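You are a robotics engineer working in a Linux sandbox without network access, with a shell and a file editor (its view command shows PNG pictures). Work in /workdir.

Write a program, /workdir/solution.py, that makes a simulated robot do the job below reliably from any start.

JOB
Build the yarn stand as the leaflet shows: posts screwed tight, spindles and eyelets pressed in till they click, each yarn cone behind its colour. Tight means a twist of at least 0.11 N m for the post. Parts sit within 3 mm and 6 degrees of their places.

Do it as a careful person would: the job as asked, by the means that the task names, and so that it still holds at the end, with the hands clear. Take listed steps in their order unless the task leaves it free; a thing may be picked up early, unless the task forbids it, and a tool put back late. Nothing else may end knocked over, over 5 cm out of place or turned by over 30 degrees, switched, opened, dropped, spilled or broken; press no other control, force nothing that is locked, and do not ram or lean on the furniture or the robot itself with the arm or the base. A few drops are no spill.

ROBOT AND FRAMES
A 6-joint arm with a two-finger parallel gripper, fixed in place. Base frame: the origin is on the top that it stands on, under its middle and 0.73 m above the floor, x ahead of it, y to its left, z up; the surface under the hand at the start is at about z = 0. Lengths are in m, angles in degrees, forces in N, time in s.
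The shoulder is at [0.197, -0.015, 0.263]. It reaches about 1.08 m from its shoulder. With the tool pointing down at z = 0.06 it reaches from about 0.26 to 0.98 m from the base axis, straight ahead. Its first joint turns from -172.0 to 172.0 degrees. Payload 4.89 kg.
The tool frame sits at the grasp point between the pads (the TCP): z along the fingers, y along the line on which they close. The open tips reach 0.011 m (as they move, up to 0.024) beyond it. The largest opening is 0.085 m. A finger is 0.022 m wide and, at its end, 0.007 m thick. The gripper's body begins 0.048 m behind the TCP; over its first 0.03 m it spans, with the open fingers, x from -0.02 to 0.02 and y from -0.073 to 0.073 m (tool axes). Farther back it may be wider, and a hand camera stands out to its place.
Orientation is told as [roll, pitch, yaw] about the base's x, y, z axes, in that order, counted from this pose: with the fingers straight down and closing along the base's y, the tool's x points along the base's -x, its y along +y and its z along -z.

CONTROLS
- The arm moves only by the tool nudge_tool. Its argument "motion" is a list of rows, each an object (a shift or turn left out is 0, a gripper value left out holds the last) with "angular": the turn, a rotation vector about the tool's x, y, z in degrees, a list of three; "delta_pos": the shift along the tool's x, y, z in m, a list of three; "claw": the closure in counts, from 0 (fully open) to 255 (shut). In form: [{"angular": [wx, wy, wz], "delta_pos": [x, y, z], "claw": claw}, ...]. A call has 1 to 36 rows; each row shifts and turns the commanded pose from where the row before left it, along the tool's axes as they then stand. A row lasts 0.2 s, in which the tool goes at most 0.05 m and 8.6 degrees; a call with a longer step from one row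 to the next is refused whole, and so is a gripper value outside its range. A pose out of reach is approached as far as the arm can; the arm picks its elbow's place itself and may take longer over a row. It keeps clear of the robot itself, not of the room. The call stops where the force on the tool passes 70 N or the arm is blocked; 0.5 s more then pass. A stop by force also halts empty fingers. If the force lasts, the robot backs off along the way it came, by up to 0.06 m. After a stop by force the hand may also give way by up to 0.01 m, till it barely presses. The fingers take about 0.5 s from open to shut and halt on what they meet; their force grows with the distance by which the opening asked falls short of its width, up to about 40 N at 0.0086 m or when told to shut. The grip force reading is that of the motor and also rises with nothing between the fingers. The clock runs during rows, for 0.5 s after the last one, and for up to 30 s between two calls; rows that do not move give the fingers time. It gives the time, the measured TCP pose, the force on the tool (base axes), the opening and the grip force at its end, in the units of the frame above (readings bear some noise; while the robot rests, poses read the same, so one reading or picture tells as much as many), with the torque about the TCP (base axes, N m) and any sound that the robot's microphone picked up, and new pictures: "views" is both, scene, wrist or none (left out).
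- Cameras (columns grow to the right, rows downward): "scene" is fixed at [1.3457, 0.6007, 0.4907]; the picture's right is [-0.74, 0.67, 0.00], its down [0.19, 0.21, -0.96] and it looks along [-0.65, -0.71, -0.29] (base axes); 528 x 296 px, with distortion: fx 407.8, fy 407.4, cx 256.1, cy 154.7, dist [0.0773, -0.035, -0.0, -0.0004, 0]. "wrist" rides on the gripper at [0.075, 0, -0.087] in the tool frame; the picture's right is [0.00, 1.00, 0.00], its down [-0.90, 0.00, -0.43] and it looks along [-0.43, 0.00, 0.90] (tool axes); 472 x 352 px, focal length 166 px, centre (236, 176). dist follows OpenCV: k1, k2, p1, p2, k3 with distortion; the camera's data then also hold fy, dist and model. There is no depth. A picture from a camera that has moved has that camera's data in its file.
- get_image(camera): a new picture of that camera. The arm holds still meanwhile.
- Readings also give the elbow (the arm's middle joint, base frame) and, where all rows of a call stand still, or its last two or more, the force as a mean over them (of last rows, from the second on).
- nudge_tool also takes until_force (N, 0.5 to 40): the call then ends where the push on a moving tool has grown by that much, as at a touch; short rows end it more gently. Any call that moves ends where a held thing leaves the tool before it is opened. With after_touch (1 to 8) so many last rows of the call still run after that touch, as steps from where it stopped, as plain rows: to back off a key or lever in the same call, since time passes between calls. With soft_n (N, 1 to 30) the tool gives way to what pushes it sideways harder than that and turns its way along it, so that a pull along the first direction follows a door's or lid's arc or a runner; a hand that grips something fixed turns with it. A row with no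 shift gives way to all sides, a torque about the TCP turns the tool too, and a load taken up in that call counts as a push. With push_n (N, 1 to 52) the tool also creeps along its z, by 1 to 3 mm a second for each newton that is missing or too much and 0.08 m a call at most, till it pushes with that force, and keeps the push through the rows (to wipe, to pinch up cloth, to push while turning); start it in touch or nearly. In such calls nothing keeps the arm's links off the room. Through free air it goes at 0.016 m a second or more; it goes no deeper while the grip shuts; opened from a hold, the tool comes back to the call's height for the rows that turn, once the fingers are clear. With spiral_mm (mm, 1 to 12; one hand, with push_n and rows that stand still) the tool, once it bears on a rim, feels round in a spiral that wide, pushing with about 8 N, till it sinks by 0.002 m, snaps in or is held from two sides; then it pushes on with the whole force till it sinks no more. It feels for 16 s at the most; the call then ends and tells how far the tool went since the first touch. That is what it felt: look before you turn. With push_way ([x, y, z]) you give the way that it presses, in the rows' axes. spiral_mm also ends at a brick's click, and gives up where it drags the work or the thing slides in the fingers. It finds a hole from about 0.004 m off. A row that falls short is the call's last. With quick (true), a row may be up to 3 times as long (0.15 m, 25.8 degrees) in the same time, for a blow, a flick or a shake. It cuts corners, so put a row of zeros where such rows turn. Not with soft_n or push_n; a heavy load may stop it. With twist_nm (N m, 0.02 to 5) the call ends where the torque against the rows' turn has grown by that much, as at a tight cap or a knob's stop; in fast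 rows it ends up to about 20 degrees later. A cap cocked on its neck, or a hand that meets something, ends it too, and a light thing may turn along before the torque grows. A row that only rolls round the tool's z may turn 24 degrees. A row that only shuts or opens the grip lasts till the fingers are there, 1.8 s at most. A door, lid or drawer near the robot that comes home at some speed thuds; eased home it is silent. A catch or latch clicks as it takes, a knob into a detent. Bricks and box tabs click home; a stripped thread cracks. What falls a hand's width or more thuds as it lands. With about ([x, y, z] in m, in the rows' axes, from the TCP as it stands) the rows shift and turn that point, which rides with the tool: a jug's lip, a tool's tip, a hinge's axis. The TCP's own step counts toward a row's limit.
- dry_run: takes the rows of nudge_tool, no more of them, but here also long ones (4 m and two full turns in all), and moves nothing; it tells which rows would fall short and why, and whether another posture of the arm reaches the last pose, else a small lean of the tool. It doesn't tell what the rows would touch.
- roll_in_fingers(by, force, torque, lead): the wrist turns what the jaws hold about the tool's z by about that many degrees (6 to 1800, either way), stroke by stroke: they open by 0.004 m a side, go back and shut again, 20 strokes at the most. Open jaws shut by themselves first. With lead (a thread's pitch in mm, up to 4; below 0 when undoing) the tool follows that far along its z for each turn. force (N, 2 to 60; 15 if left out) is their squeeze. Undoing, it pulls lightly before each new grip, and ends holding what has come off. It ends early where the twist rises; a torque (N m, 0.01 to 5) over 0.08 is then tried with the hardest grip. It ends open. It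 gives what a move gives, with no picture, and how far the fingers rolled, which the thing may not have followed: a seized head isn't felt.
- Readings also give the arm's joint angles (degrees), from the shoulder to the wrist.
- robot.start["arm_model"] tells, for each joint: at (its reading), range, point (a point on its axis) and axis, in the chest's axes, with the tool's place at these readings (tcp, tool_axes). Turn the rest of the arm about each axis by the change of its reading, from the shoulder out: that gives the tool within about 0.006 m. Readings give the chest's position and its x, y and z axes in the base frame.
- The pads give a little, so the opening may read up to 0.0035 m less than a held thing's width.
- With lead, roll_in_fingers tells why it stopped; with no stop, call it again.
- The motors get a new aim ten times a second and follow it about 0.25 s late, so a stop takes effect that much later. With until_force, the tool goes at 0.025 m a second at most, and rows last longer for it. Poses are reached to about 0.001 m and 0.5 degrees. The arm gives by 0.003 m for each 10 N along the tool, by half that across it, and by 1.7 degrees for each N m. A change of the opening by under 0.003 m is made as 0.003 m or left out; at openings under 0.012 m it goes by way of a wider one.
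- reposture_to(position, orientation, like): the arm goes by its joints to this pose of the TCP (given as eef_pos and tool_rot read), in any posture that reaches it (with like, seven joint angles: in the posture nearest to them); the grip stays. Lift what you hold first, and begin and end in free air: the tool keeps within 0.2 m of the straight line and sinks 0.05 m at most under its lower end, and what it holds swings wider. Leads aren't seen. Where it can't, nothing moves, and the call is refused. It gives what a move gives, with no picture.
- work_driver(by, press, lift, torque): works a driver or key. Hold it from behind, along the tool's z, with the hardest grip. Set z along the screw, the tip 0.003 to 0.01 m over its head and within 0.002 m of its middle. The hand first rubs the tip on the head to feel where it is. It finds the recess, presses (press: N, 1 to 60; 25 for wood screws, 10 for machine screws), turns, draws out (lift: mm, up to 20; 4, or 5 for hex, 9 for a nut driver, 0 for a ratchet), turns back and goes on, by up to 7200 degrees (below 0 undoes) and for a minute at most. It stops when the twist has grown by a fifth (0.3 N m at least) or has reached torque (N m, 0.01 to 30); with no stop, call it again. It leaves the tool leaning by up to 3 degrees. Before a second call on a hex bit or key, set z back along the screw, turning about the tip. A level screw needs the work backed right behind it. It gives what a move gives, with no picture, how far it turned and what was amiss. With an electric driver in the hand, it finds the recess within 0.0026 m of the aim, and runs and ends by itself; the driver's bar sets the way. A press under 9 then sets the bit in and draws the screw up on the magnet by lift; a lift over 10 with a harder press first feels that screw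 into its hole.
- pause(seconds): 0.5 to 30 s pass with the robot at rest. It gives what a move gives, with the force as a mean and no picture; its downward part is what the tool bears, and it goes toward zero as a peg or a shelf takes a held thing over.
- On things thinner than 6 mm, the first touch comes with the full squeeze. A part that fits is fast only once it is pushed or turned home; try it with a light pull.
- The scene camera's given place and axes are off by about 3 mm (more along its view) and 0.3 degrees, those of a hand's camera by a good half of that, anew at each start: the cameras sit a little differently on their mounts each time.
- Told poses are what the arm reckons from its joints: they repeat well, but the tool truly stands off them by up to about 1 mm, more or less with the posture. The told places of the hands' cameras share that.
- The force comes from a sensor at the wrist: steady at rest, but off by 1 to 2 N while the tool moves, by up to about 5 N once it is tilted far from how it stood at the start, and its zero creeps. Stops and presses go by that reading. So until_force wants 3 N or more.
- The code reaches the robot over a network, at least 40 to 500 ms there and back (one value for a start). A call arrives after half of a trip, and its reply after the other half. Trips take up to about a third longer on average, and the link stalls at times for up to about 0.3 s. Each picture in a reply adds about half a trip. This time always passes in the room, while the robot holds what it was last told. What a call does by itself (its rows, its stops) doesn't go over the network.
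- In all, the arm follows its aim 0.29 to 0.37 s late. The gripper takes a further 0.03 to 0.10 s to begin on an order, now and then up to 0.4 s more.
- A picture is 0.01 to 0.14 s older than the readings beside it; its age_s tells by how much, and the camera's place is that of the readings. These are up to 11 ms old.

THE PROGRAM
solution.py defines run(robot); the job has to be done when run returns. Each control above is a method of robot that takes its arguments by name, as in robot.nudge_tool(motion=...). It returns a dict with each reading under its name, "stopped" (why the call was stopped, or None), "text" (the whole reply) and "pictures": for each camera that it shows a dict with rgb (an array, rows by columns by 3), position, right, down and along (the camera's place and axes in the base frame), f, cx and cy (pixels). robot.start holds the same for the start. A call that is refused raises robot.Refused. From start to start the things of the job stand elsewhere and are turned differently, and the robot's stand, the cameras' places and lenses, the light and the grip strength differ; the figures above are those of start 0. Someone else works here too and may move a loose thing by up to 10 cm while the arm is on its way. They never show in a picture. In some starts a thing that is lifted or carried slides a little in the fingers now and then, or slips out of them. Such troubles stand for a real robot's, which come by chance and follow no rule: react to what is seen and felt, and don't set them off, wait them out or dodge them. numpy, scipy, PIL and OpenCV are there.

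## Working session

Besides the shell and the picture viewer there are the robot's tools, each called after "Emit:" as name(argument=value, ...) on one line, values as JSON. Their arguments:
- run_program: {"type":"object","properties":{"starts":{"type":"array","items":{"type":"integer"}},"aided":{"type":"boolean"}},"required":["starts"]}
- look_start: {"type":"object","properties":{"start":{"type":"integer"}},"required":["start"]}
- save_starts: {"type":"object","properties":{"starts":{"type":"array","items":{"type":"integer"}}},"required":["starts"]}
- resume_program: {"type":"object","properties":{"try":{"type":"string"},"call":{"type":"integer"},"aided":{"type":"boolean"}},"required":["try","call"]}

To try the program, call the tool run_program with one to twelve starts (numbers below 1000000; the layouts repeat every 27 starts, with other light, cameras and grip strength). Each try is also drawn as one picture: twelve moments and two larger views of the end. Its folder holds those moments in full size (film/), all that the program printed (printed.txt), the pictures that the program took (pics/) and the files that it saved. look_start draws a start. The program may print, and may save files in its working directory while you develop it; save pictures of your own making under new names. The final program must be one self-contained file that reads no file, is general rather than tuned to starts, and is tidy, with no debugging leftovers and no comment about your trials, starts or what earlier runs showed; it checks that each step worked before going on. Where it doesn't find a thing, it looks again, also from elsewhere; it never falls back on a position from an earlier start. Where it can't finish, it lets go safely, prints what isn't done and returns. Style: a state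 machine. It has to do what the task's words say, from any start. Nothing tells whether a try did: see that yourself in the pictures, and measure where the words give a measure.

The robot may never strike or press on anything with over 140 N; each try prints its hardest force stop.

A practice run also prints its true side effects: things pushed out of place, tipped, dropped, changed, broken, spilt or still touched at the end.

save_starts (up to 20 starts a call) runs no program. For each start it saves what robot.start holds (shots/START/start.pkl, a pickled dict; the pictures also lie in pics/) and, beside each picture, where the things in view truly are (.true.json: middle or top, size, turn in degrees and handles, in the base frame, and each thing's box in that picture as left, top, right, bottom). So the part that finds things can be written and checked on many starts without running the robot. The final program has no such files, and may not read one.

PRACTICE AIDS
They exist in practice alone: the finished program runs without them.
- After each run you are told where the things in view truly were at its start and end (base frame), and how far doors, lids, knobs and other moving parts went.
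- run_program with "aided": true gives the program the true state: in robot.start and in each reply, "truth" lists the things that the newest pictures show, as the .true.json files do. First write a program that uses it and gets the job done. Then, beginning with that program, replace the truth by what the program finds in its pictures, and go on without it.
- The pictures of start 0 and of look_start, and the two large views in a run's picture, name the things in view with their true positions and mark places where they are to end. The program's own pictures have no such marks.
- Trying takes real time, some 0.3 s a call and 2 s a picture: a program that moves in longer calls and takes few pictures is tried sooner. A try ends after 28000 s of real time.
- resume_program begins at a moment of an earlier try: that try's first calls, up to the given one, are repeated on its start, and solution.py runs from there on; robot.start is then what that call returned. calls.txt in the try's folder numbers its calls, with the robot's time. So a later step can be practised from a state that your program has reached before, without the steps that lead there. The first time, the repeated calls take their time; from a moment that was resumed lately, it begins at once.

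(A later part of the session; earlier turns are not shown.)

```bash
cd /workdir && cat dev/src/g_bench.py && cat dev/lib.py
```

```text
# ---------------------------------------------------------------- what lies where

PLAUSIBLE, LIKELY, CERTAIN = 0.42, 0.5, 0.62    # agreements
KIT = {POST: 2, SPINDLE: 4, HOLDER: 4, CONE: 4, BAR: 1, EYELET: 4}
OVERVIEWS = [(0.52, -0.15, 0.45), (0.42, -0.25, 0.48), (0.5, 0.2, 0.45), (0.7, -0.1, 0.42)]
# Viewpoints in the base's frame: x, y, z and the hand's yaw.
TOURS = [
    [(0.2, 0.24, 0.28, -90), (0.25, 0, 0.24, -90), (0, 0.02, 0.31, -90), (-0.27, -0.12, 0.27, -90),
     (-0.25, 0.1, 0.25, -70)],
    [(-0.3, -0.05, 0.24, -20), (-0.2, 0.22, 0.26, -120), (0.1, 0.25, 0.28, -90), (0.3, 0.1, 0.24, -30)],
    [(0.25, -0.08, 0.26, 0), (0, -0.05, 0.3, -130), (-0.4, -0.15, 0.26, -140), (-0.3, 0.1, 0.3, 170)],
]


@dataclass(eq=False)
class Thing:
    shape: object
    pose: Pose                  # relative to the base once it is built in
    colour: str = ''
    quality: float = 0.0        # how surely the pictures showed it
    views: tuple = ()           # the close views of one that has fallen
    shades: tuple = ()          # in the holes of the bar
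    misses: int = 0             # how often the fingers did not get round it
    built_in: bool = False

    @property
    def middle(self):
        return self.pose(self.shape.middle)

    def is_at(self, other):
        return np.linalg.norm(self.middle - other.middle) < 0.012


class Bench:
    """The room, the base and the parts, as the pictures show them."""

    def __init__(self, arm):
        self.arm, self.base, self.things, self.labels = arm, None, [], []
        self.room, self.floor, self.barred = [], [(TABLE, Pose())], []
        self.album = []         # wide views of the table as it was at first
        self.first_base = None  # the base's pose in them
        self.examined = []      # places at which a lost part was looked for
        self.first_shades = ()  # in the holes of the bar as it was laid out

    def pose_of(self, thing):
        return self.base @ thing.pose if thing.built_in else thing.pose

    def loose(self, shape):
        return [t for t in self.things if t.shape is shape and not t.built_in]

    def bar(self):
        return next(t for t in self.things if t.shape is BAR)

    def parts(self, *but):
        return [(t.shape, self.pose_of(t)) for t in self.things if t not in but]

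    def screens(self, *but):
        """All that may hide a part from the camera."""
        return self.parts(*but) + self.floor[2:] + self.room + ROBOT[:1] + [(BASE, self.base)]

    def ground(self, *but):
        """All that a part may lie on."""
        boards = [(shape, pose) for shape, pose in self.parts(*but) if shape is BAR]
        return self.floor + boards + ([(BASE, self.base)] if self.base else [])

    def obstacles(self, *but):
        solids = self.parts(*but) + [(BASE, self.base or Pose(-Z))]
        return Obstacles(np.concatenate([pose(shape.skin) for shape, pose in solids]),
                         self.room, self.ground(*but), list(self.barred))

    # -------------------------------------------------- getting about

    def can_travel(self, goal, onward, load, but=()):
        """Tells whether there is a safe way to the goal, and on from there, that the arm can follow."""
        route = plan_route(self.arm.aim, goal, load, self.obstacles(*but))
        return route is not None and self.arm.can_follow(route + [onward])

    def travel(self, goal, load, opening=None, but=()):
        """Goes to the goal, keeping clear of everything. Tells whether it got there."""
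        arm = self.arm
        route = plan_route(arm.aim, goal, load, self.obstacles(*but))
        if route is None or not arm.can_follow(route):
            return False
        route = [arm.aim] + route
        if arm.follow(route[1:], opening):
            arm.ease_aim()
            return True
        if not arm.lost_hold:
            here = int(np.argmin([distance_between(arm.pose, pose) for pose in route]))
            self.barred.append(route[min(here + 1, len(route) - 1)])
            for pose in route[max(here - 2, 0):here][::-1] or route[:1]:
                arm.move(pose, stride=0.02)
        return False

    def look_from(self, tool):
        """A picture from the nearest pose to that one at which the empty hand is in the clear."""
        roll = posture(tool)[1]
        tool = within_reach(tool @ Pose(R=turn(Z, np.clip(roll, -150, 150) - roll)))
        load = Load(FULL_OPENING)
        self.travel(way_out(tool, load, self.obstacles())[-1], load, FULL_OPENING)
        return self.arm.look()

    def look_at(self, place, distance, bearing=None):
        """A picture of a place from the handiest pose, if need be with the camera at a bearing from it."""
        load, obstacles, options = Load(FULL_OPENING), self.obstacles(), []
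        screens = self.room + ROBOT[:1] + [(s, pose) for s, pose in self.parts() if s.height > 0.05]
        for heading in range(0, 360, 30) if bearing is None else bearing + np.array([0, -20, 20, -45, 45]):
            for lean, farther in ((22, 0), (22, 0.05), (38, 0), (38, 0.06), (22, 0.12)):
                eye = place + (distance + farther) * turn(Z, heading) @ turn(Y, lean) @ Z
                hidden = any(s.blocks(pose.local([place + 0.02 * Z]), pose.local(eye))[0] for s, pose in screens)
                for yaw in heading + np.array([180, 90, -90]):
                    tool = pointing((0, 0, 0), yaw)
                    tool = tool.shifted(eye - tool(CAMERA_MOUNT.p))
                    room = load.clearance(tool, obstacles) if reachable(tool) else 0
                    if room > 0.008:
                        cost = (0.05 * hidden + 0.1 * farther + 0.0002 * lean + 0.004 * (yaw != heading + 180)
                                + 4e-5 * abs(posture(tool)[1] - self.arm.roll)
                                + 0.0002 * abs(0 if bearing is None else heading - bearing))
                        options.append((cost - min(room, 0.025), tool))
        if not options:
            away = unit((self.base.p - place) * [1, 1, 0])
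            return self.look_from(pointing(place + distance * (Z + away), np.degrees(np.arctan2(*away[1::-1]))))
        for _, tool in sorted(options, key=lambda option: option[0])[:3]:
            if self.travel(tool, load, FULL_OPENING):
                break
        return self.arm.look()

    def tour(self, viewpoints):
        heading = np.degrees(np.arctan2(self.base.R[1, 0], self.base.R[0, 0]))
        return [self.look_from(pointing(self.base(v[:3]), heading + v[3])) for v in viewpoints]

    # -------------------------------------------------- the base

    def fit_stand(self, views, base, spread):
        """Fits the base together with the bar and eyelets, once these are on it and hide most of it."""
        built_in = [(t.shape, t.pose) for t in self.things if t.built_in]
        stand = Assembly([(BASE, Pose())] + [member for member in built_in if member[0] in (BAR, EYELET)])
        others = [(t.shape, base @ t.pose if t.built_in else t.pose) for t in self.things]
        return fit(views, stand, base, spread, others)

    def spot_base(self, views, least):
        """Searches the views for the base. Tells whether it shows there with more than that agreement."""
        found = [self.fit_stand(views, pose, (0.01, 0.01, 0, 0, 0, 3))
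                 for pose in find_boards(views, BASE, BASE_TOP, views[0].tool.p, 0.7)]
        pose, quality = max(found, key=lambda f: f[1], default=(None, 0))
        note(self.arm, 'spot base', views[-1], BASE, pose, quality, self.base)  # DBG
        if quality > least:
            self.base = pose
        return quality > least

    def refit_base(self, views):
        """Follows small moves of the base, and looks farther afield if it doesn't show where it was."""
        pose, quality = self.fit_stand(views, self.base, (0.003, 0.003, 0, 0, 0, 1))
        note(self.arm, 'base', views[-1], BASE, pose, quality, self.base)  # DBG
        if quality > CERTAIN:
            self.base = pose
        elif quality < LIKELY:
            self.spot_base(views, max(quality + 0.2, LIKELY))

    def find_stand_again(self):
        """Measures the stand anew from afar, where all of it shows."""
        for thing in self.things:
            if thing.shape is BAR and thing.built_in:
                thing.pose = Pose(HANDLING[BAR].seat * Z)
        self.refit_base(self.tour(TOURS[0][1:4]))

    def refit_built_in(self, thing, view):
        """Measures how a part that is built in sits within its play."""
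        pose, quality = fit([view], thing.shape, self.pose_of(thing), (0.001, 0.001, 0.0003, 0.2, 0.1, 0.3),
                            self.parts(thing))
        note(self.arm, 'built in', view, thing.shape, pose, quality, self.pose_of(thing))  # DBG
        if quality > PLAUSIBLE:
            thing.pose = self.base.inverse() @ pose

    def furnish(self):
        """Lays out the room round the base."""
        kit = Pose(self.base.p * [1, 1, 0], self.base.R)
        self.room = [(WALL, kit), (WINDOW, kit), (LEAFLET, kit @ LEAFLET_PLACE)]
        self.floor = [(box, kit) for box in [TABLE, MAT] + RACKS]

    def survey(self):
        """Finds the base and the parts, and calibrates the camera. Tells whether that worked."""
        for position in OVERVIEWS:
            overview = self.look_from(pointing(position, 0))
            if self.spot_base([overview], 0.48):
                break
        else:
            return False
        self.furnish()
        self.album = [overview] + self.tour(TOURS[0])
        self.base, quality = calibrate(self.arm.camera, self.album, self.base)
        if quality < 0.55:
            return False
        self.furnish()
        for shape in KIT:
            self.search(shape, self.album)
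        middle = pointing(self.base((-0.02, 0.02, 0.115)), 0)
        views = self.album + [self.look_from(middle @ Pose(R=turn(Z, roll - posture(middle)[1])))
                              for roll in (120, 0, -120)]
        self.base, quality = calibrate(self.arm.camera, views, self.base)
        self.labels = [yarn_colour(views, self.base(joined(rectangle(
            (u - 0.026, LABEL_OFFSET - 0.008), (u + 0.026, LABEL_OFFSET + 0.008), 0, 0.004))[0]))
            for u in CONE_PLACES]
        print('survey', self.base.p, '%.2f' % quality, self.labels, Pose().step_to(self.arm.camera.error) * 1000)  # DBG
        self.first_base = self.base
        return quality > 0.55 and len(set(self.labels)) == len(CONE_PLACES)

    # -------------------------------------------------- the loose parts

    def has_room(self, thing, *but):
        """Tells whether a part could be where it seems to be, for all else that is there."""
        solids = self.parts(thing, *but) + self.room + ROBOT + [(BASE, self.base)]
        return nearest(thing.middle[None], solids)[0] > 0.4 * min(thing.shape.radius, 0.01)

    def standing(self, shape, views, centre, half):
        """Loose parts of this shape that the views show the right way up, the likeliest first."""
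        screens = self.screens(*self.loose(shape))
        if shape is BAR:
            found = [fit_resting(views, BAR, pose, screens)
                     for pose in find_boards(views, BAR, 0.018, centre, half, self.base)]
            found.sort(key=lambda f: -f[1])
        else:
            found = find_standing(views, shape, centre, half, screens)
        things = [Thing(shape, pose, colour_of(views, shape, pose), quality) for pose, quality in found]
        print('   found', shape.name, ' '.join('%.2f(%.3f %.3f)%s' % (t.quality, *t.pose.p[:2], '' if self.has_room(t, *self.loose(shape)) else 'X') for t in things[:KIT[shape] + 2]))  # DBG
        return [t for t in things if t.quality > PLAUSIBLE and self.has_room(t, *self.loose(shape))
                and BASE.distance(self.base.local(t.pose.p) * [1, 1, 0]) > 0.004]

    def search(self, shape, views):
        """Forgets the loose parts of this shape and finds them afresh."""
        found = self.standing(shape, views, self.base.p, 0.7)
        self.things = [t for t in self.things if t not in self.loose(shape)]
        self.things += found[:KIT[shape] - sum(t.shape is shape for t in self.things)]

    def refit(self, thing, view):
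        """Measures a loose part in a close view. Tells whether it is about where it was."""
        view.stress_faint_edges()
        if thing.views:
            view.leave_out(self.parts(thing))
            pose, quality = refit_fallen([*thing.views, view], thing.shape, thing.pose,
                                         self.screens(thing), self.ground(thing))
        else:
            pose, quality = fit_resting([view], thing.shape, thing.pose, self.screens(thing))
        note(self.arm, 'refit', view, thing.shape, pose, quality, thing.pose)  # DBG
        seen = quality > (0.55 if thing.shape is BAR else PLAUSIBLE)
        if seen:
            thing.pose = pose
            thing.shades += rim_shades(view, pose) if thing.shape is BAR else ()
        return seen

    def spindle_tips(self):
        return [self.pose_of(t)(SPINDLE.height * Z) for t in self.things if t.shape is SPINDLE and t.built_in]

    def tips_in(self, thing):
        """The tips of the spindles that reach into a loose yarn cone."""
        return [tip for tip in self.spindle_tips()
                if thing.shape is CONE and CONE.distance(thing.pose.local(tip)) < -0.004]

    def is_racked(self, thing):
        return not has_fallen(thing.pose) and ground_height(thing.pose.p, self.floor) > thing.pose.p[2] + 0.004

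    def is_upturned(self, bar):
        """Tells whether the bar lies face down: from below, its holes don't look as dark as they did at first."""
        self.first_shades = self.first_shades or bar.shades
        print('   shades', np.array(bar.shades), np.array(self.first_shades))  # DBG
        if debug_upturned(self): return True  # DBG
        return bool(bar.shades) and np.mean(bar.shades) > 0.31 + 0.45 * np.mean(self.first_shades)

    def search_near(self, thing, view):
        """Looks for a part that stands near the place where it was. Tells whether it shows there."""
        for found in self.standing(thing.shape, [view], thing.pose.p, 0.3 if thing.shape is BAR else 0.14):
            if found.colour == thing.colour and found.quality > LIKELY \
                    and not any(found.is_at(t) for t in self.loose(thing.shape) if t is not thing):
                thing.pose = found.pose
                return True
        return False

    def look_again(self, thing, view):
        """Looks round about for a part that is not just where it was. Tells whether it is near there."""
        if thing.views:
            return self.examine(thing)
        return self.search_near(thing, view) or self.search_near(thing, self.look_at(thing.pose.p, 0.27))

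    def examine(self, thing, *but):
        """Looks from three sides at a part that may lie any way up. Tells whether it is there."""
        shape, middle = thing.shape, thing.middle
        heading = np.degrees(np.arctan2(thing.pose.axis[1], thing.pose.axis[0]))
        views = [self.look_at(middle, 0.15 + 0.3 * shape.height, heading + side) for side in (90, 270, 0)]
        screens, ground = self.screens(thing, *but), self.ground(thing)
        for view in views:
            view.stress_faint_edges()
            view.leave_out(self.parts(thing, *but))
        found = [fit_hanging(views, thing.pose, screens)] if self.tips_in(thing) else []
        for view in views:
            leads = find_leads(view, shape, thing.colour or MATERIAL[shape], middle,
                               0.02 + 0.2 * shape.height, ground)
            found += [fit_fallen([view] + [v for v in views if v is not view], shape, lead, screens, ground)
                      for lead, _ in leads[:1]]
        pose, quality = max(found, key=lambda f: f[1], default=(thing.pose, 0))
        print('   examined', ' '.join('%.2f' % q for _, q in found), 'lean %.0f' % angle(pose.axis, Z), pose(shape.middle) * 1000)  # DBG
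        for view in views: note(self.arm, 'examine', view, shape, pose, quality)  # DBG
        thing.pose, thing.quality, thing.views = pose, quality, tuple(views)
        if angle(pose.axis, Z) < 8:
            thing.pose, thing.views = Pose(thing.middle - shape.middle), ()
        return quality > LIKELY and self.has_room(thing, *but)

    def take_stock(self, shape, colour, views, earlier=()):
        """Finds the standing parts of one kind afresh, then one that has strayed; gives that one, or None."""
        known = self.loose(shape)
        self.search(shape, views)
        new = [t for t in self.loose(shape) if not any(t.is_at(old) for old in known)]
        for thing in new:
            if thing.colour == colour and thing.quality > (0.75 if shape is BAR else CERTAIN):
                return thing
        for view, old in zip_longest(views, earlier):
            if old:
                view.compare(old, [Pose(), self.first_base @ self.base.inverse()])
            else:
                view.stress_faint_edges()
        if shape is BAR:
            found = find_leaning_bar(views, self.base.p, self.screens(*self.loose(BAR)))
            bars = self.loose(BAR) + [Thing(BAR, pose, '', quality) for pose, quality in found if quality > LIKELY]
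            print('   leaning', ' '.join('%.2f' % q for _, q in found))  # DBG
            self.things = [t for t in self.things if t.shape is not BAR] + sorted(bars, key=lambda t: t.quality)[-1:]
            return None
        for pose in self.leads(shape, colour, views, new):
            stray = Thing(shape, pose, colour)
            self.examined.append(stray.middle)
            if self.examine(stray, *new):
                self.things = [t for t in self.things if t not in new] + [stray]
                room = KIT[shape] - sum(t.shape is shape for t in self.things)
                self.things += [t for t in new if self.has_room(t)][:max(room, 0)]
                return stray
        return next(iter(new), None)

    def leads(self, shape, colour, views, unsure):
        """The likeliest poses of a part that has strayed; places that were examined before count less."""
        material = colour or MATERIAL[shape]
        leads = [(t.pose, 0.5 * t.quality) for t in unsure if t.colour == colour and 0 in RESTS[shape]]
        for view in views:
            view.leave_out(self.parts(*unsure))
        for view in views:
            leads += [(pose, score * likeness(views, material, pose(inner_points(shape))))
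                      for pose, score in find_leads(view, shape, material, self.base.p, 0.6, self.ground())]
        cones = [part for part in self.parts() if part[0] is CONE] + [(BASE, self.base)]
        for tip in self.spindle_tips():
            if shape is CONE and nearest(tip, cones) > 0:
                pose, quality = find_hanging(views, tip, self.screens(*unsure))
                print('   hanging %.2f' % quality, pose(shape.middle) * 1000, angle(pose.axis, Z), likeness(views, material, pose(inner_points(shape))))  # DBG
                if quality > PLAUSIBLE:
                    leads.append((pose, quality * likeness(views, material, pose(inner_points(shape)))))
        leads = distinct(shape, [
            (pose, score / 2 ** sum(shape.distance(pose.local(place)) < 0.008 for place in self.examined))
            for pose, score in leads if self.has_room(Thing(shape, pose), *unsure)])
        print('   leads', ' '.join('%.2f(%.3f %.3f)' % (q, *p(shape.middle)[:2]) for p, q in leads[:6]))  # DBG
        return [pose for pose, score in leads[:4] if score > 0.04]

    def prospects(self, shape, colour, first, lost):
        """Loose parts of one kind: the known ones, then those that ever wider searches bring up."""
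        for search in range(0 if lost else -1, len(TOURS)):
            if search == 0:
                first = self.take_stock(shape, colour, [self.look_from(v.tool) for v in self.album], self.album)
            elif search > 0:
                first = self.take_stock(shape, colour, self.tour(TOURS[search]))
            yield from sorted((t for t in self.loose(shape) if t.colour == colour), key=lambda t: (
                t is not first, t.quality < 0.55, np.linalg.norm(t.pose.p - self.base.p)))
import sys,pickle,time,glob
sys.path.insert(0,'/workdir/dev')
import build
open('/tmp/sol.py','w').write(build.source())
sys.path.insert(0,'/tmp')
from sol import *
from builtins import print
import builtins, sol; sol.print=lambda *a,**k: builtins.print(*a,**k) if VERBOSE else None
VERBOSE=False
from geo import grid as tile
def ld(f): return pickle.load(open(f,'rb'))
def mkview(f,cam):
    d=ld(f); return View(d['pic'],d['op'],cam)
def draw(view,items,size=440,label='',crop=True,others=()):
    ms=[EdgeMatch(view,s,p,others,1.5) for s,p in items]
    px=np.concatenate([view.project(p(m.points)) for m,(s,p) in zip(ms,items)]+[np.zeros((0,2))])
    if crop and len(px): lo=px.min(0)-6;hi=px.max(0)+6
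    else: lo=np.zeros(2);hi=view.size*1.0
    s=size/max(hi-lo);c=(lo+hi)/2
    M=np.array([[s,0,size/2-s*c[0]],[0,s,size/2-s*c[1]]])
    im=cv2.warpAffine(np.clip(view.rgb*(0.6+0.4*view.free[...,None])+np.array([0,0,60])*(1-view.free[...,None]),0,255)[:,:,::-1].astype(np.uint8),M,(size,size),flags=cv2.INTER_CUBIC)
    good=np.concatenate([(m.weights>0.5)&(abs(m.offsets)<0.8) for m in ms]+[np.zeros(0,bool)])
    for u,g in zip(px,good): cv2.circle(im,tuple(np.round((u-c)*s+size/2).astype(int)),1,(255,255,0) if g else (255,0,255),-1)
    cv2.putText(im,label,(3,14),0,0.5,(0,255,255),1)
    return im
np.set_printoptions(precision=4,suppress=True,linewidth=170)
cals=ld('/workdir/dev/cals.pkl')
def calcam(s):
    cam=Camera(); cam.gains=cals[s][0]; cam.error=Pose().stepped(cals[s][1]); return cam,Pose(cals[s][2],cals[s][3])
SH={'post':POST,'cone spindle':SPINDLE,'cone holder':HOLDER,'yarn cone':CONE,'eyelet':EYELET}
def truths(s):
    kit=ld(f'/workdir/runs/013_start{s}/kit.pkl'); out={k:[] for k in SH.values()}
    for t in kit['truth']:
        if t['name'] in SH and t['name']!='eyelet': out[SH[t['name']]].append(np.array(t['centre']))
    out[EYELET]=[kit['o']+turn(Z,kit['yaw'])@[u,0.117,0.0195] for u in (.23,.27,.31,.35)]
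    return out
```

```bash
cd /workdir && cat dev/src/e_arm.py && sed -n 1,70p dev/src/f_plan.py && cat runs/036_start113/calls.txt | cut -c1-200 | sed -n 225,300p
```

```text
# ---------------------------------------------------------------- the arm

SHOULDER = np.array([0.06, 0, 0.263])
UPPER_ARM, FOREARM = 0.425, 0.392
SHORTEST_SPAN, LONGEST_SPAN = 0.15, 0.815       # from the shoulder to the forearm's end
ROLL_LIMIT = 166                                # of the last joint
FROM_WRIST, FROM_FOREARM, FROM_ELBOW = 6, 18, 32   # where these links begin among the arm's balls
GIVE = 0.0003                                   # of the arm along the tool, for each newton


def wrist_frame(tool):
    """The middle of the wrist, the axes of its first two joints, and the end of the forearm."""
    wrist = tool.p - 0.242 * tool.axis
    x, y, _ = wrist - SHOULDER
    first = np.arctan2(y, x) - np.arcsin(min(0.134 / np.hypot(x, y), 1))
    side = np.array([-np.sin(first), np.cos(first), 0])
    out = unit(np.cross(tool.axis, side))
    return wrist, side, out, wrist - 0.1 * out - 0.127 * side


def posture(tool):
    """The first and the last joint angle, and the arm's span, at a tool pose."""
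    _, side, out, end = wrist_frame(tool)
    ahead = -tool.R[:, 0]
    last = np.arctan2(np.cross(out, ahead) @ tool.axis, out @ ahead)
    return np.degrees(np.arctan2(-side[0], side[1])), np.degrees(last), np.linalg.norm(end - SHOULDER)


def link_balls(tool):
    """Centres and radii of balls that cover the arm at a tool pose, from the hand to the shoulder."""
    wrist, side, out, end = wrist_frame(tool)
    span, way = np.linalg.norm(end - SHOULDER), unit(end - SHOULDER)
    along = min((UPPER_ARM ** 2 - FOREARM ** 2 + span ** 2) / (2 * span), UPPER_ARM)
    elbow = SHOULDER + along * way + np.sqrt(UPPER_ARM ** 2 - along ** 2) * np.cross(way, side)
    links = [(tool.p - 0.135 * tool.axis, wrist, 0.040, 6), (wrist - 0.025 * tool.axis, wrist, 0.043, 2),
             (wrist, wrist - 0.125 * out, 0.045, 5), (end + 0.1 * side, end, 0.043, 5),
             (end + 0.01 * unit(end - elbow), elbow, 0.062, 14), (elbow, elbow + 0.15 * side, 0.07, 4),
             (elbow + 0.13 * side, SHOULDER + 0.15 * side, 0.07, 9)]
    return (np.concatenate([np.linspace(a, b, count) for a, b, _, count in links]),
            np.concatenate([[radius] * count for _, _, radius, count in links]))


def overreach(tool):
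    """By how much a pose is too far from the shoulder, or too near to it."""
    span = posture(tool)[2]
    return max(span - LONGEST_SPAN, SHORTEST_SPAN - span, 0)


def reachable(tool):
    return abs(posture(tool)[1]) < ROLL_LIMIT and not overreach(tool)


def within_reach(tool):
    """The pose, moved towards or away from the robot as far as it takes to be reached."""
    outward = unit((tool.p - SHOULDER) * [1, 1, 0])
    for _ in range(80):
        span = posture(tool)[2]
        if SHORTEST_SPAN < span < LONGEST_SPAN:
            break
        tool = tool.shifted(outward * (0.005 if span <= SHORTEST_SPAN else -0.005))
    return tool


def pointing(position, yaw, axis=-Z):
    return Pose(position, swing(-Z, axis) @ turn(Z, yaw) @ DOWN)


def yaw_of(tool):
    ahead = swing(tool.axis, -Z) @ -tool.R[:, 0]
    return np.degrees(np.arctan2(ahead[1], ahead[0]))


def between(a, b, stride=0.045, twist=8.0):
    """Poses on the way from a to b, turning the way round that the last joint allows."""
    (first_a, last_a, _), (first_b, last_b, _) = posture(a), posture(b)
    spin = wrap(first_b - first_a) - (last_b - last_a)
    spin += wrap(yaw_of(b) - yaw_of(a) - spin)
    count = int(max(np.linalg.norm(b.p - a.p) / stride,
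                    (abs(spin) + 1.3 * angle(a.axis, b.axis)) / twist)) + 1
    return [pointing(a.p + t * (b.p - a.p), yaw_of(a) + t * spin, unit(a.axis + t * (b.axis - a.axis)))
            for t in np.arange(1, count + 1) / count]


def rows_through(poses):
    steps = [a.step_to(b) for a, b in zip(poses, poses[1:])]
    return [{'delta_pos': s[:3].round(6).tolist(), 'angular': np.degrees(s[3:]).round(4).tolist()}
            for s in steps]


class Arm:
    """Moves the arm, and keeps its readings and the pose that it is commanded to (the aim)."""

    def __init__(self, robot):
        self.robot, self.camera, self.clicked = robot, Camera(), False
        self.read(robot.start)
        self.aim = self.pose
        self.shots = 0  # DBG

    def read(self, reply):
        attitude = Rotation.from_euler('xyz', reply['tool_rot'], degrees=True).as_matrix()
        self.pose = Pose(reply['eef_pos'], attitude @ DOWN)
        self.force = np.array(reply.get('mean force', reply['wrist_force']))
        self.torque = np.array(reply['ft_torque'])
        self.opening, self.roll = reply['opening'], reply['joint angles'][-1]
        self.stopped = (reply['stopped'] or reply.get('out of reach, approached as far as the arm can')
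                        or next((remark for remark in reply if 'leant on' in remark), None))
        self.lost_hold = 'left the tool' in (self.stopped or '')
        self.clicked |= any(sound in str(reply.get('heard')) for sound in ('snap', 'click'))
        self.time, self.squeeze = reply['time'], reply['grasp_force']  # DBG
        if 'leant' in reply['text']: print('   LEANT', [k for k in reply if 'leant' in k])  # DBG
        if reply.get('heard') or (self.stopped and 'asked' not in self.stopped): print('   !', self.time, reply.get('heard'), self.stopped)  # DBG

    def look(self):
        reply = self.robot.get_image(camera='wrist')
        view = View(reply['pictures']['wrist'], self.opening, self.camera)
        self.shots += 1  # DBG
        view.number, view.truth = self.shots, reply.get('truth')  # DBG
        return view

    def follow(self, poses, opening=None, **options):
        """Runs through the poses, one row each. Tells whether it got to the end."""
        for first in range(0, len(poses), 36):
            part = poses[first:first + 36]
            rows = rows_through([self.aim] + part)
            if opening is not None:
                rows[0]['claw'] = self.claw(opening)
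            self.read(self.robot.nudge_tool(motion=rows, **options))
            if self.stopped:
                self.aim = self.pose
                return False
            self.aim = part[-1]
        return True

    def move(self, goal, stride=0.045, **options):
        return self.follow(between(self.aim, goal, stride), **options)

    def feel(self, shift, force, stride=0.005):
        """Shifts the tool until it meets that force. Tells whether it met something."""
        start = self.aim
        if self.move(start.shifted(shift), stride, until_force=force):
            return False
        if 'force on the tool changed' in self.stopped:
            way = unit(shift)
            self.aim = start.shifted(way * ((self.pose.p - start.p) @ way))
        return True

    def ease_aim(self, share=0.3):
        """In free air: draws the aim towards the measured pose, so that it can't drift away."""
        step = self.aim.step_to(self.pose)
        self.aim = self.pose if np.linalg.norm(step[:3]) > 0.004 else self.aim.stepped(share * step)

    def rest(self):
        self.read(self.robot.pause(seconds=0.5))

    def grip(self, opening):
        self.read(self.robot.nudge_tool(motion=[{'claw': self.claw(opening)}]))

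    @staticmethod
    def claw(opening):
        return int(np.clip(round(255 * (1 - opening / FULL_OPENING)), 0, 255))

    def can_follow(self, route):
        """Tells whether the arm could run through these poses, as far as its own build goes."""
        every = len(route) // 30 + 1
        poses = [self.aim] + route[every - 1:-1:every] + route[-1:]
        try:
            reply = self.robot.dry_run(motion=rows_through(poses))
        except self.robot.Refused:
            print('   dry run refused', __import__('traceback').format_exc()[-200:])  # DBG
            return True
        if reply.get('would fall short'): print('   dry run', reply['text'][:300])  # DBG
        return not reply.get('would fall short')


# ---------------------------------------------------------------- keeping clear

TRAVEL_FLOOR = 0.125        # nothing that travels hangs lower, so it clears all but the posts
ROOMY = 0.04                # more room than this is no better
FREE = 0.032                # room enough to travel at speed
CLOSEST = 0.003             # less room than this is too little

# The robot's own plate, mast and column.
ROBOT = [(Box(low, high), Pose()) for low, high in (
    ((-0.14, -0.21, 0.06), (0.148, 0.135, 0.10)), ((-0.12, -0.20, 0.1), (-0.06, -0.14, 1.3)),
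    ((-0.005, -0.065, 0.1), (0.125, 0.065, 0.33)))]
# The rest is told in the kit's frame: on the table, under the middle of the base as it is laid out.
WALL, WINDOW = Box((-2, -1, -1), (2, -0.348, 2)), Box((-2, -1, 0.21), (2, -0.308, 2))
LEAFLET, LEAFLET_PLACE = Box((-0.218, -0.15, 0), (0.208, 0, 0.305)), Pose((0, -0.160, 0), turn(X, 29.5))
TABLE, MAT = Box((-2, -2, -1), (2, 2, 0)), Box((-0.37, -0.152, -1), (0.37, 0.166, MAT_TOP))
TABLE_FRONT = 0.41
RACKS = [Box((u - 0.013, 0.022, -1), (u + 0.013, 0.121, RACK_TOP)) for u in (-0.245, -0.305)] + [
    Box((0.067, -0.121, -1), (0.163, -0.095, RACK_TOP)), Box((0.209, 0.102, -1), (0.362, 0.132, 0.019))]
OPEN_FINGERS = np.concatenate([lattice(*box, 0.03) for box in finger_boxes(FULL_OPENING)])


@dataclass
class Obstacles:
    points: np.ndarray      # all over the parts
    room: list              # shapes and poses of the wall, the window and the leaflet
    ground: list            # shapes and poses of what parts rest on
    barred: list            # tool poses at which the arm has met something


class Load:
    """What moves with the tool: the hand at some opening, and a part at its place in the hand."""

    def __init__(self, opening, shape=None, grip=None):
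        fingers = finger_boxes(opening)
        self.lows, self.highs = np.array(fingers + BODY_BOXES).transpose(1, 0, 2)
        self.tips = np.concatenate([lattice(*box) for box in fingers[:4]])
        self.bulk = np.concatenate([lattice(*box, 0.025) for box in fingers[4:] + BODY_BOXES])
        self.shape, self.grip = shape, grip
        self.front = self.tips if shape is None else np.concatenate([self.tips, grip(shape.skin)])

    def lowest(self, tool):
        return min(tool(self.front)[:, 2].min(), tool(self.bulk)[:, 2].min())

    def clearance(self, tool, obstacles):
        """The least room round the arm, the hand and the part; the fingertips may be at the ground."""
        balls, radii = link_balls(tool)
        bulk = np.concatenate([balls[:FROM_ELBOW], tool(self.bulk)])
        sizes = np.r_[radii[:FROM_ELBOW], np.zeros(len(self.bulk))]
        local = tool.local(obstacles.points)
        near = local[(np.abs(local[:, 0] - 0.02) < 0.12) & (np.abs(local[:, 1]) < 0.115) & (local[:, 2] < 0.065)]
        low = balls[:, 2] - radii < obstacles.points[:, 2].max() + ROOMY
        gaps = [ROOMY,
                box_distance(near[:, None], self.lows, self.highs).min(initial=ROOMY),
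                (cdist(obstacles.points, balls[low]) - radii[low]).min(initial=ROOMY),
                (nearest(bulk, ROBOT + obstacles.room + obstacles.ground[:2]) - sizes).min(),
                nearest(tool(self.front), ROBOT + obstacles.room).min(),
                (nearest(balls, obstacles.room + obstacles.ground[:1]) - radii)[FROM_ELBOW:].min()]
        # The arm swerves if its fingers come too near to it as they open, so they always need that room.
        fingers = tool(OPEN_FINGERS)
        from_fingers = cdist(fingers, balls).min(axis=0) - radii
        gaps += [3 * (from_fingers[FROM_FOREARM:].min() - 0.010), 3 * (from_fingers[FROM_ELBOW:].min() - 0.026),
                 3 * (nearest(fingers, ROBOT).min() - 0.009)]
        if self.shape is not None:
            part = tool @ self.grip
            gaps += [self.shape.distance(part.local(obstacles.points)).min(initial=ROOMY),
                     (self.shape.distance(part.local(balls)) - radii)[FROM_WRIST:].min()]
        return min(gaps + [distance_between(pose, tool) - 0.015 for pose in obstacles.barred])

225 380.9 s nudge_tool
226 382.3 s nudge_tool
227 383.6 s nudge_tool
228 384.8 s nudge_tool
229 386.0 s nudge_tool
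230 387.2 s nudge_tool
231 388.9 s nudge_tool
232 390.7 s nudge_tool
233 390.9 s get_image
234 391.6 s dry_run
235 391.9 s dry_run
236 396.4 s nudge_tool
237 396.5 s get_image
238 398.4 s nudge_tool
239 401.4 s nudge_tool
240 401.6 s get_image
241 402.9 s nudge_tool
242 404.1 s pause
243 405.4 s nudge_tool
244 406.0 s dry_run
245 406.3 s dry_run
246 409.9 s nudge_tool
247 410.0 s get_image
248 411.9 s nudge_tool
249 412.0 s get_image
250 413.3 s nudge_tool
251 414.3 s nudge_tool
252 415.3 s nudge_tool
253 418.3 s nudge_tool
254 419.7 s nudge_tool
255 420.9 s nudge_tool
256 422.1 s nudge_tool
257 423.4 s nudge_tool
258 425.0 s nudge_tool
259 427.1 s nudge_tool
260 427.2 s get_image
261 427.9 s dry_run
262 428.4 s dry_run
263 428.8 s dry_run
264 432.9 s nudge_tool
265 433.2 s get_image
266 435.0 s nudge_tool
267 436.8 s nudge_tool
268 437.0 s get_image
269 439.0 s nudge_tool
270 440.2 s pause
271 441.6 s nudge_tool
272 442.3 s dry_run
273 442.7 s dry_run
274 448.1 s nudge_tool
275 448.2 s get_image
276 449.7 s nudge_tool
277 449.8 s get_image
278 451.1 s nudge_tool
279 452.1 s nudge_tool
280 453.1 s nudge_tool
281 457.4 s nudge_tool
282 460.6 s nudge_tool
283 462.5 s nudge_tool
284 463.7 s nudge_tool
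285 465.1 s nudge_tool
286 465.3 s get_image
287 466.1 s dry_run
288 466.7 s dry_run
289 467.2 s dry_run
290 472.6 s nudge_tool
291 472.8 s get_image
292 474.7 s nudge_tool
293 476.5 s nudge_tool
294 476.6 s get_image
295 477.8 s nudge_tool
296 478.0 s get_image
297 479.6 s nudge_tool
298 480.8 s pause
299 482.2 s nudge_tool
300 482.7 s dry_run
```

```bash
cd /workdir && cat runs/036_start113/pics/334_wrist.json; ls runs/036_start113/pics | wc -l; ls runs/036_start113/pics/*.png | xargs -n1 basename | tr '\n' ' '; grep -n "^HANDLING" -A16 dev/src/*.py; grep -n "def fit_on_seat" -A22 dev/src/*.py; grep -n "def fit_in_hand" -A30 dev/src/*.py
```

```text
{"position": [0.2772, -0.1935, 0.1364], "right": [0.985, 0.1724, -0.0004], "down": [0.1555, -0.8877, 0.4333], "along": [0.0743, -0.4268, -0.9013], "f": 165.6, "cx": 236.0, "cy": 176.0, "age_s": 0.041}240
000_scene.png 000_wrist.png 003_wrist.png 007_wrist.png 010_wrist.png 014_wrist.png 017_wrist.png 021_wrist.png 025_wrist.png 029_wrist.png 032_wrist.png 037_wrist.png 041_wrist.png 050_wrist.png 052_wrist.png 094_wrist.png 098_wrist.png 102_wrist.png 110_wrist.png 112_wrist.png 156_wrist.png 160_wrist.png 164_wrist.png 171_wrist.png 173_wrist.png 188_wrist.png 192_wrist.png 195_wrist.png 203_wrist.png 205_wrist.png 225_wrist.png 238_wrist.png 242_wrist.png 245_wrist.png 253_wrist.png 255_wrist.png 268_wrist.png 272_wrist.png 275_wrist.png 283_wrist.png 285_wrist.png 296_wrist.png 302_wrist.png 305_wrist.png 312_wrist.png 314_wrist.png 324_wrist.png 329_wrist.png 332_wrist.png 334_wrist.png 342_wrist.png 344_wrist.png 354_wrist.png 360_wrist.png 363_wrist.png 370_wrist.png 372_wrist.png 382_wrist.png 387_wrist.png 390_wrist.png 398_wrist.png 400_wrist.png 409_wrist.png 414_wrist.png 417_wrist.png 425_wrist.png 427_wrist.png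 436_wrist.png 441_wrist.png 445_wrist.png 447_wrist.png 454_wrist.png 456_wrist.png 465_wrist.png 471_wrist.png 474_wrist.png 476_wrist.png 483_wrist.png 485_wrist.png 494_wrist.png 500_wrist.png 503_wrist.png 510_wrist.png 512_wrist.png 521_wrist.png 525_wrist.png 526_wrist.png 529_wrist.png 530_wrist.png 533_wrist.png 534_wrist.png 537_wrist.png 538_wrist.png 543_wrist.png 547_wrist.png 550_wrist.png 557_wrist.png 559_wrist.png 568_wrist.png 572_wrist.png 575_wrist.png 582_wrist.png 584_wrist.png 596_wrist.png 601_wrist.png 604_wrist.png 611_wrist.png 613_wrist.png 625_wrist.png 629_wrist.png 632_wrist.png 640_wrist.png 642_wrist.png 655_wrist.png 659_wrist.png 662_wrist.png 669_wrist.png 671_wrist.png 684_wrist.png 687_wrist.png dev/src/f_plan.py:168:HANDLING = {
dev/src/f_plan.py-169-    POST: Handling(0.115, 0.020, 1, -0.009, 0.009, 0.0070, (0.085, 0.11, 0.06), 90, ()),
dev/src/f_plan.py-170-    SPINDLE: Handling(0.048, 0.012, 1, -0.012, 0.012, 0.0085, (0.055, 0.07, 0.04), 90, ()),
dev/src/f_plan.py-171-    HOLDER: Handling(0.018, 0.023, 0.008, 0, 0.082, 0.070, (0.026, 0.008), 112, (0, 15, 30)),
dev/src/f_plan.py-172-    CONE: Handling(0.0545, 0.0405, 0.0055, 0.0085, 0.0735, 0.060, (0.055, 0.045), 96.5, (0, 10)),
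dev/src/f_plan.py-173-    BAR: Handling(-0.0115, 0.030, 1, 0.154, 0.018, 0.006, (), 0, ()),
dev/src/f_plan.py-174-    EYELET: Handling(0.0106, 0.022, 1, 0.1452, 0.0088, 0.0066, (0.016, 0.013), 90, (0, 6)),
dev/src/f_plan.py-175-}
dev/src/f_plan.py-176-BAR_HOLDS = [(along, higher) for along in (0, 0.02, -0.02, 0.05, -0.05) for higher in (0, 0.003)]
dev/src/f_plan.py-177-HOPELESS = -0.05            # the merit of a pose that is not worth trying
dev/src/f_plan.py-178-STEEPEST = 64               # the tool's greatest lean
dev/src/f_plan.py-179-
dev/src/f_plan.py-180-
dev/src/f_plan.py-181-@dataclass
dev/src/f_plan.py-182-class Grasp:
dev/src/f_plan.py-183-    part: Pose          # the part, its y along the line on which the fingers close
dev/src/f_plan.py-184-    tool: Pose          # in the part's frame
dev/src/d_search.py:157:def fit_on_seat(views, shape, seat, entry, others):
dev/src/d_search.py-158-    """Fits a part on the axis of its seat, at any height up to where it enters."""
dev/src/d_search.py-159-    spread = (0.0008, 0.0008, 0.003, 1, 1, 0.3)
dev/src/d_search.py-160-    best = fit(views, shape, seat, spread, others)
dev/src/d_search.py-161-    for height in np.arange(0.004, entry, 0.005) if best[1] < 0.6 else ():
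dev/src/d_search.py-162-        higher = fit(views, shape, seat.shifted(height * Z), spread, others)
dev/src/d_search.py-163-        if higher[1] > best[1] + 0.1:
dev/src/d_search.py-164-            best = higher
dev/src/d_search.py-165-    return best
dev/src/d_search.py-166-
dev/src/d_search.py-167-
dev/src/d_search.py-168-# For each such shape: the spread of its fit, the pivot, and other steps to start from.
dev/src/d_search.py-169-ASLANT = {
dev/src/d_search.py-170-    BAR: ((0.01, 0.004, 0.004, 8, 2, 2), -0.007,
dev/src/d_search.py-171-          [(0, 0, 0, 18, 0, 0), (0, 0, 0, -18, 0, 0), (0.012, 0, 0, 0, 0, 0), (-0.012, 0, 0, 0, 0, 0)]),
dev/src/d_search.py-172-    HOLDER: ((0.004, 0.004, 0.004, 8, 8, 0), 0.012,
dev/src/d_search.py-173-             [(0, 0, 0, *turn(Z, heading) @ (17 * X)) for heading in range(0, 360, 60)]),
dev/src/d_search.py-174-}
dev/src/d_search.py-175-FOOT_HEIGHT = {POST: 0.0114, SPINDLE: 0.010, HOLDER: 0.004, CONE: 0.0084, EYELET: 0.0102}
dev/src/d_search.py-176-
dev/src/d_search.py-177-# For each shape: a colour, points from its foot, and the shares of it that count as no and as yes.
dev/src/d_search.py-178-CUES = {
dev/src/d_search.py-179-    POST: [('tan', np.outer([0.03, 0.08, 0.13], Z), 0.4, 0.8)],
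dev/src/d_search.py:140:def fit_in_hand(view, shape, grip, pinch):
dev/src/d_search.py-141-    """Fits a held part as it was held, as having slid down, and as having swung in the fingers.
dev/src/d_search.py-142-
dev/src/d_search.py-143-    Gives its pose in the tool's frame, the agreement, and whether it has moved.
dev/src/d_search.py-144-    """
dev/src/d_search.py-145-    prior, yaw = view.tool @ grip, 0.4 * (shape is BAR)
dev/src/d_search.py-146-    fits = [(0, fit([view], shape, prior, (0.0004, 0.0003, 0.0004, 0.15, 0.4, yaw), (), (3, 2, 1.5, 1.5), pinch))]
dev/src/d_search.py-147-    for doubt, spread, pitches, depths in ((0.05, 0.4, (0,), (0, -0.004, -0.008, 0.004)),
dev/src/d_search.py-148-                                           (0.10, 12, (0, 5, -5, 12, -12, 24, -24), (-0.001,))):
dev/src/d_search.py-149-        fits += [(doubt, fit([view], shape, prior, (0.0004, 0.0003, 0.005, 0.15, spread, yaw), (),
dev/src/d_search.py-150-                             (5, 3, 2, 1.5, 1.5), pinch, (0, 0, z, 0, pitch, 0)))
dev/src/d_search.py-151-                 for z in depths for pitch in pitches if fits[0][1][1] + doubt < 0.85]
dev/src/d_search.py-152-    doubt, (pose, quality) = max(fits, key=lambda f: f[1][1] - f[0])
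dev/src/d_search.py-153-    print('   in hand', ' '.join('%.2f' % max([f[1][1] for f in fits if f[0] == d], default=0) for d in (0, 0.05, 0.1)), doubt)  # DBG
dev/src/d_search.py-154-    return view.tool.inverse() @ pose, quality, doubt > 0
dev/src/d_search.py-155-
dev/src/d_search.py-156-
dev/src/d_search.py-157-def fit_on_seat(views, shape, seat, entry, others):
dev/src/d_search.py-158-    """Fits a part on the axis of its seat, at any height up to where it enters."""
dev/src/d_search.py-159-    spread = (0.0008, 0.0008, 0.003, 1, 1, 0.3)
dev/src/d_search.py-160-    best = fit(views, shape, seat, spread, others)
dev/src/d_search.py-161-    for height in np.arange(0.004, entry, 0.005) if best[1] < 0.6 else ():
dev/src/d_search.py-162-        higher = fit(views, shape, seat.shifted(height * Z), spread, others)
dev/src/d_search.py-163-        if higher[1] > best[1] + 0.1:
dev/src/d_search.py-164-            best = higher
dev/src/d_search.py-165-    return best
dev/src/d_search.py-166-
dev/src/d_search.py-167-
dev/src/d_search.py-168-# For each such shape: the spread of its fit, the pivot, and other steps to start from.
dev/src/d_search.py-169-ASLANT = {
dev/src/d_search.py-170-    BAR: ((0.01, 0.004, 0.004, 8, 2, 2), -0.007,
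```

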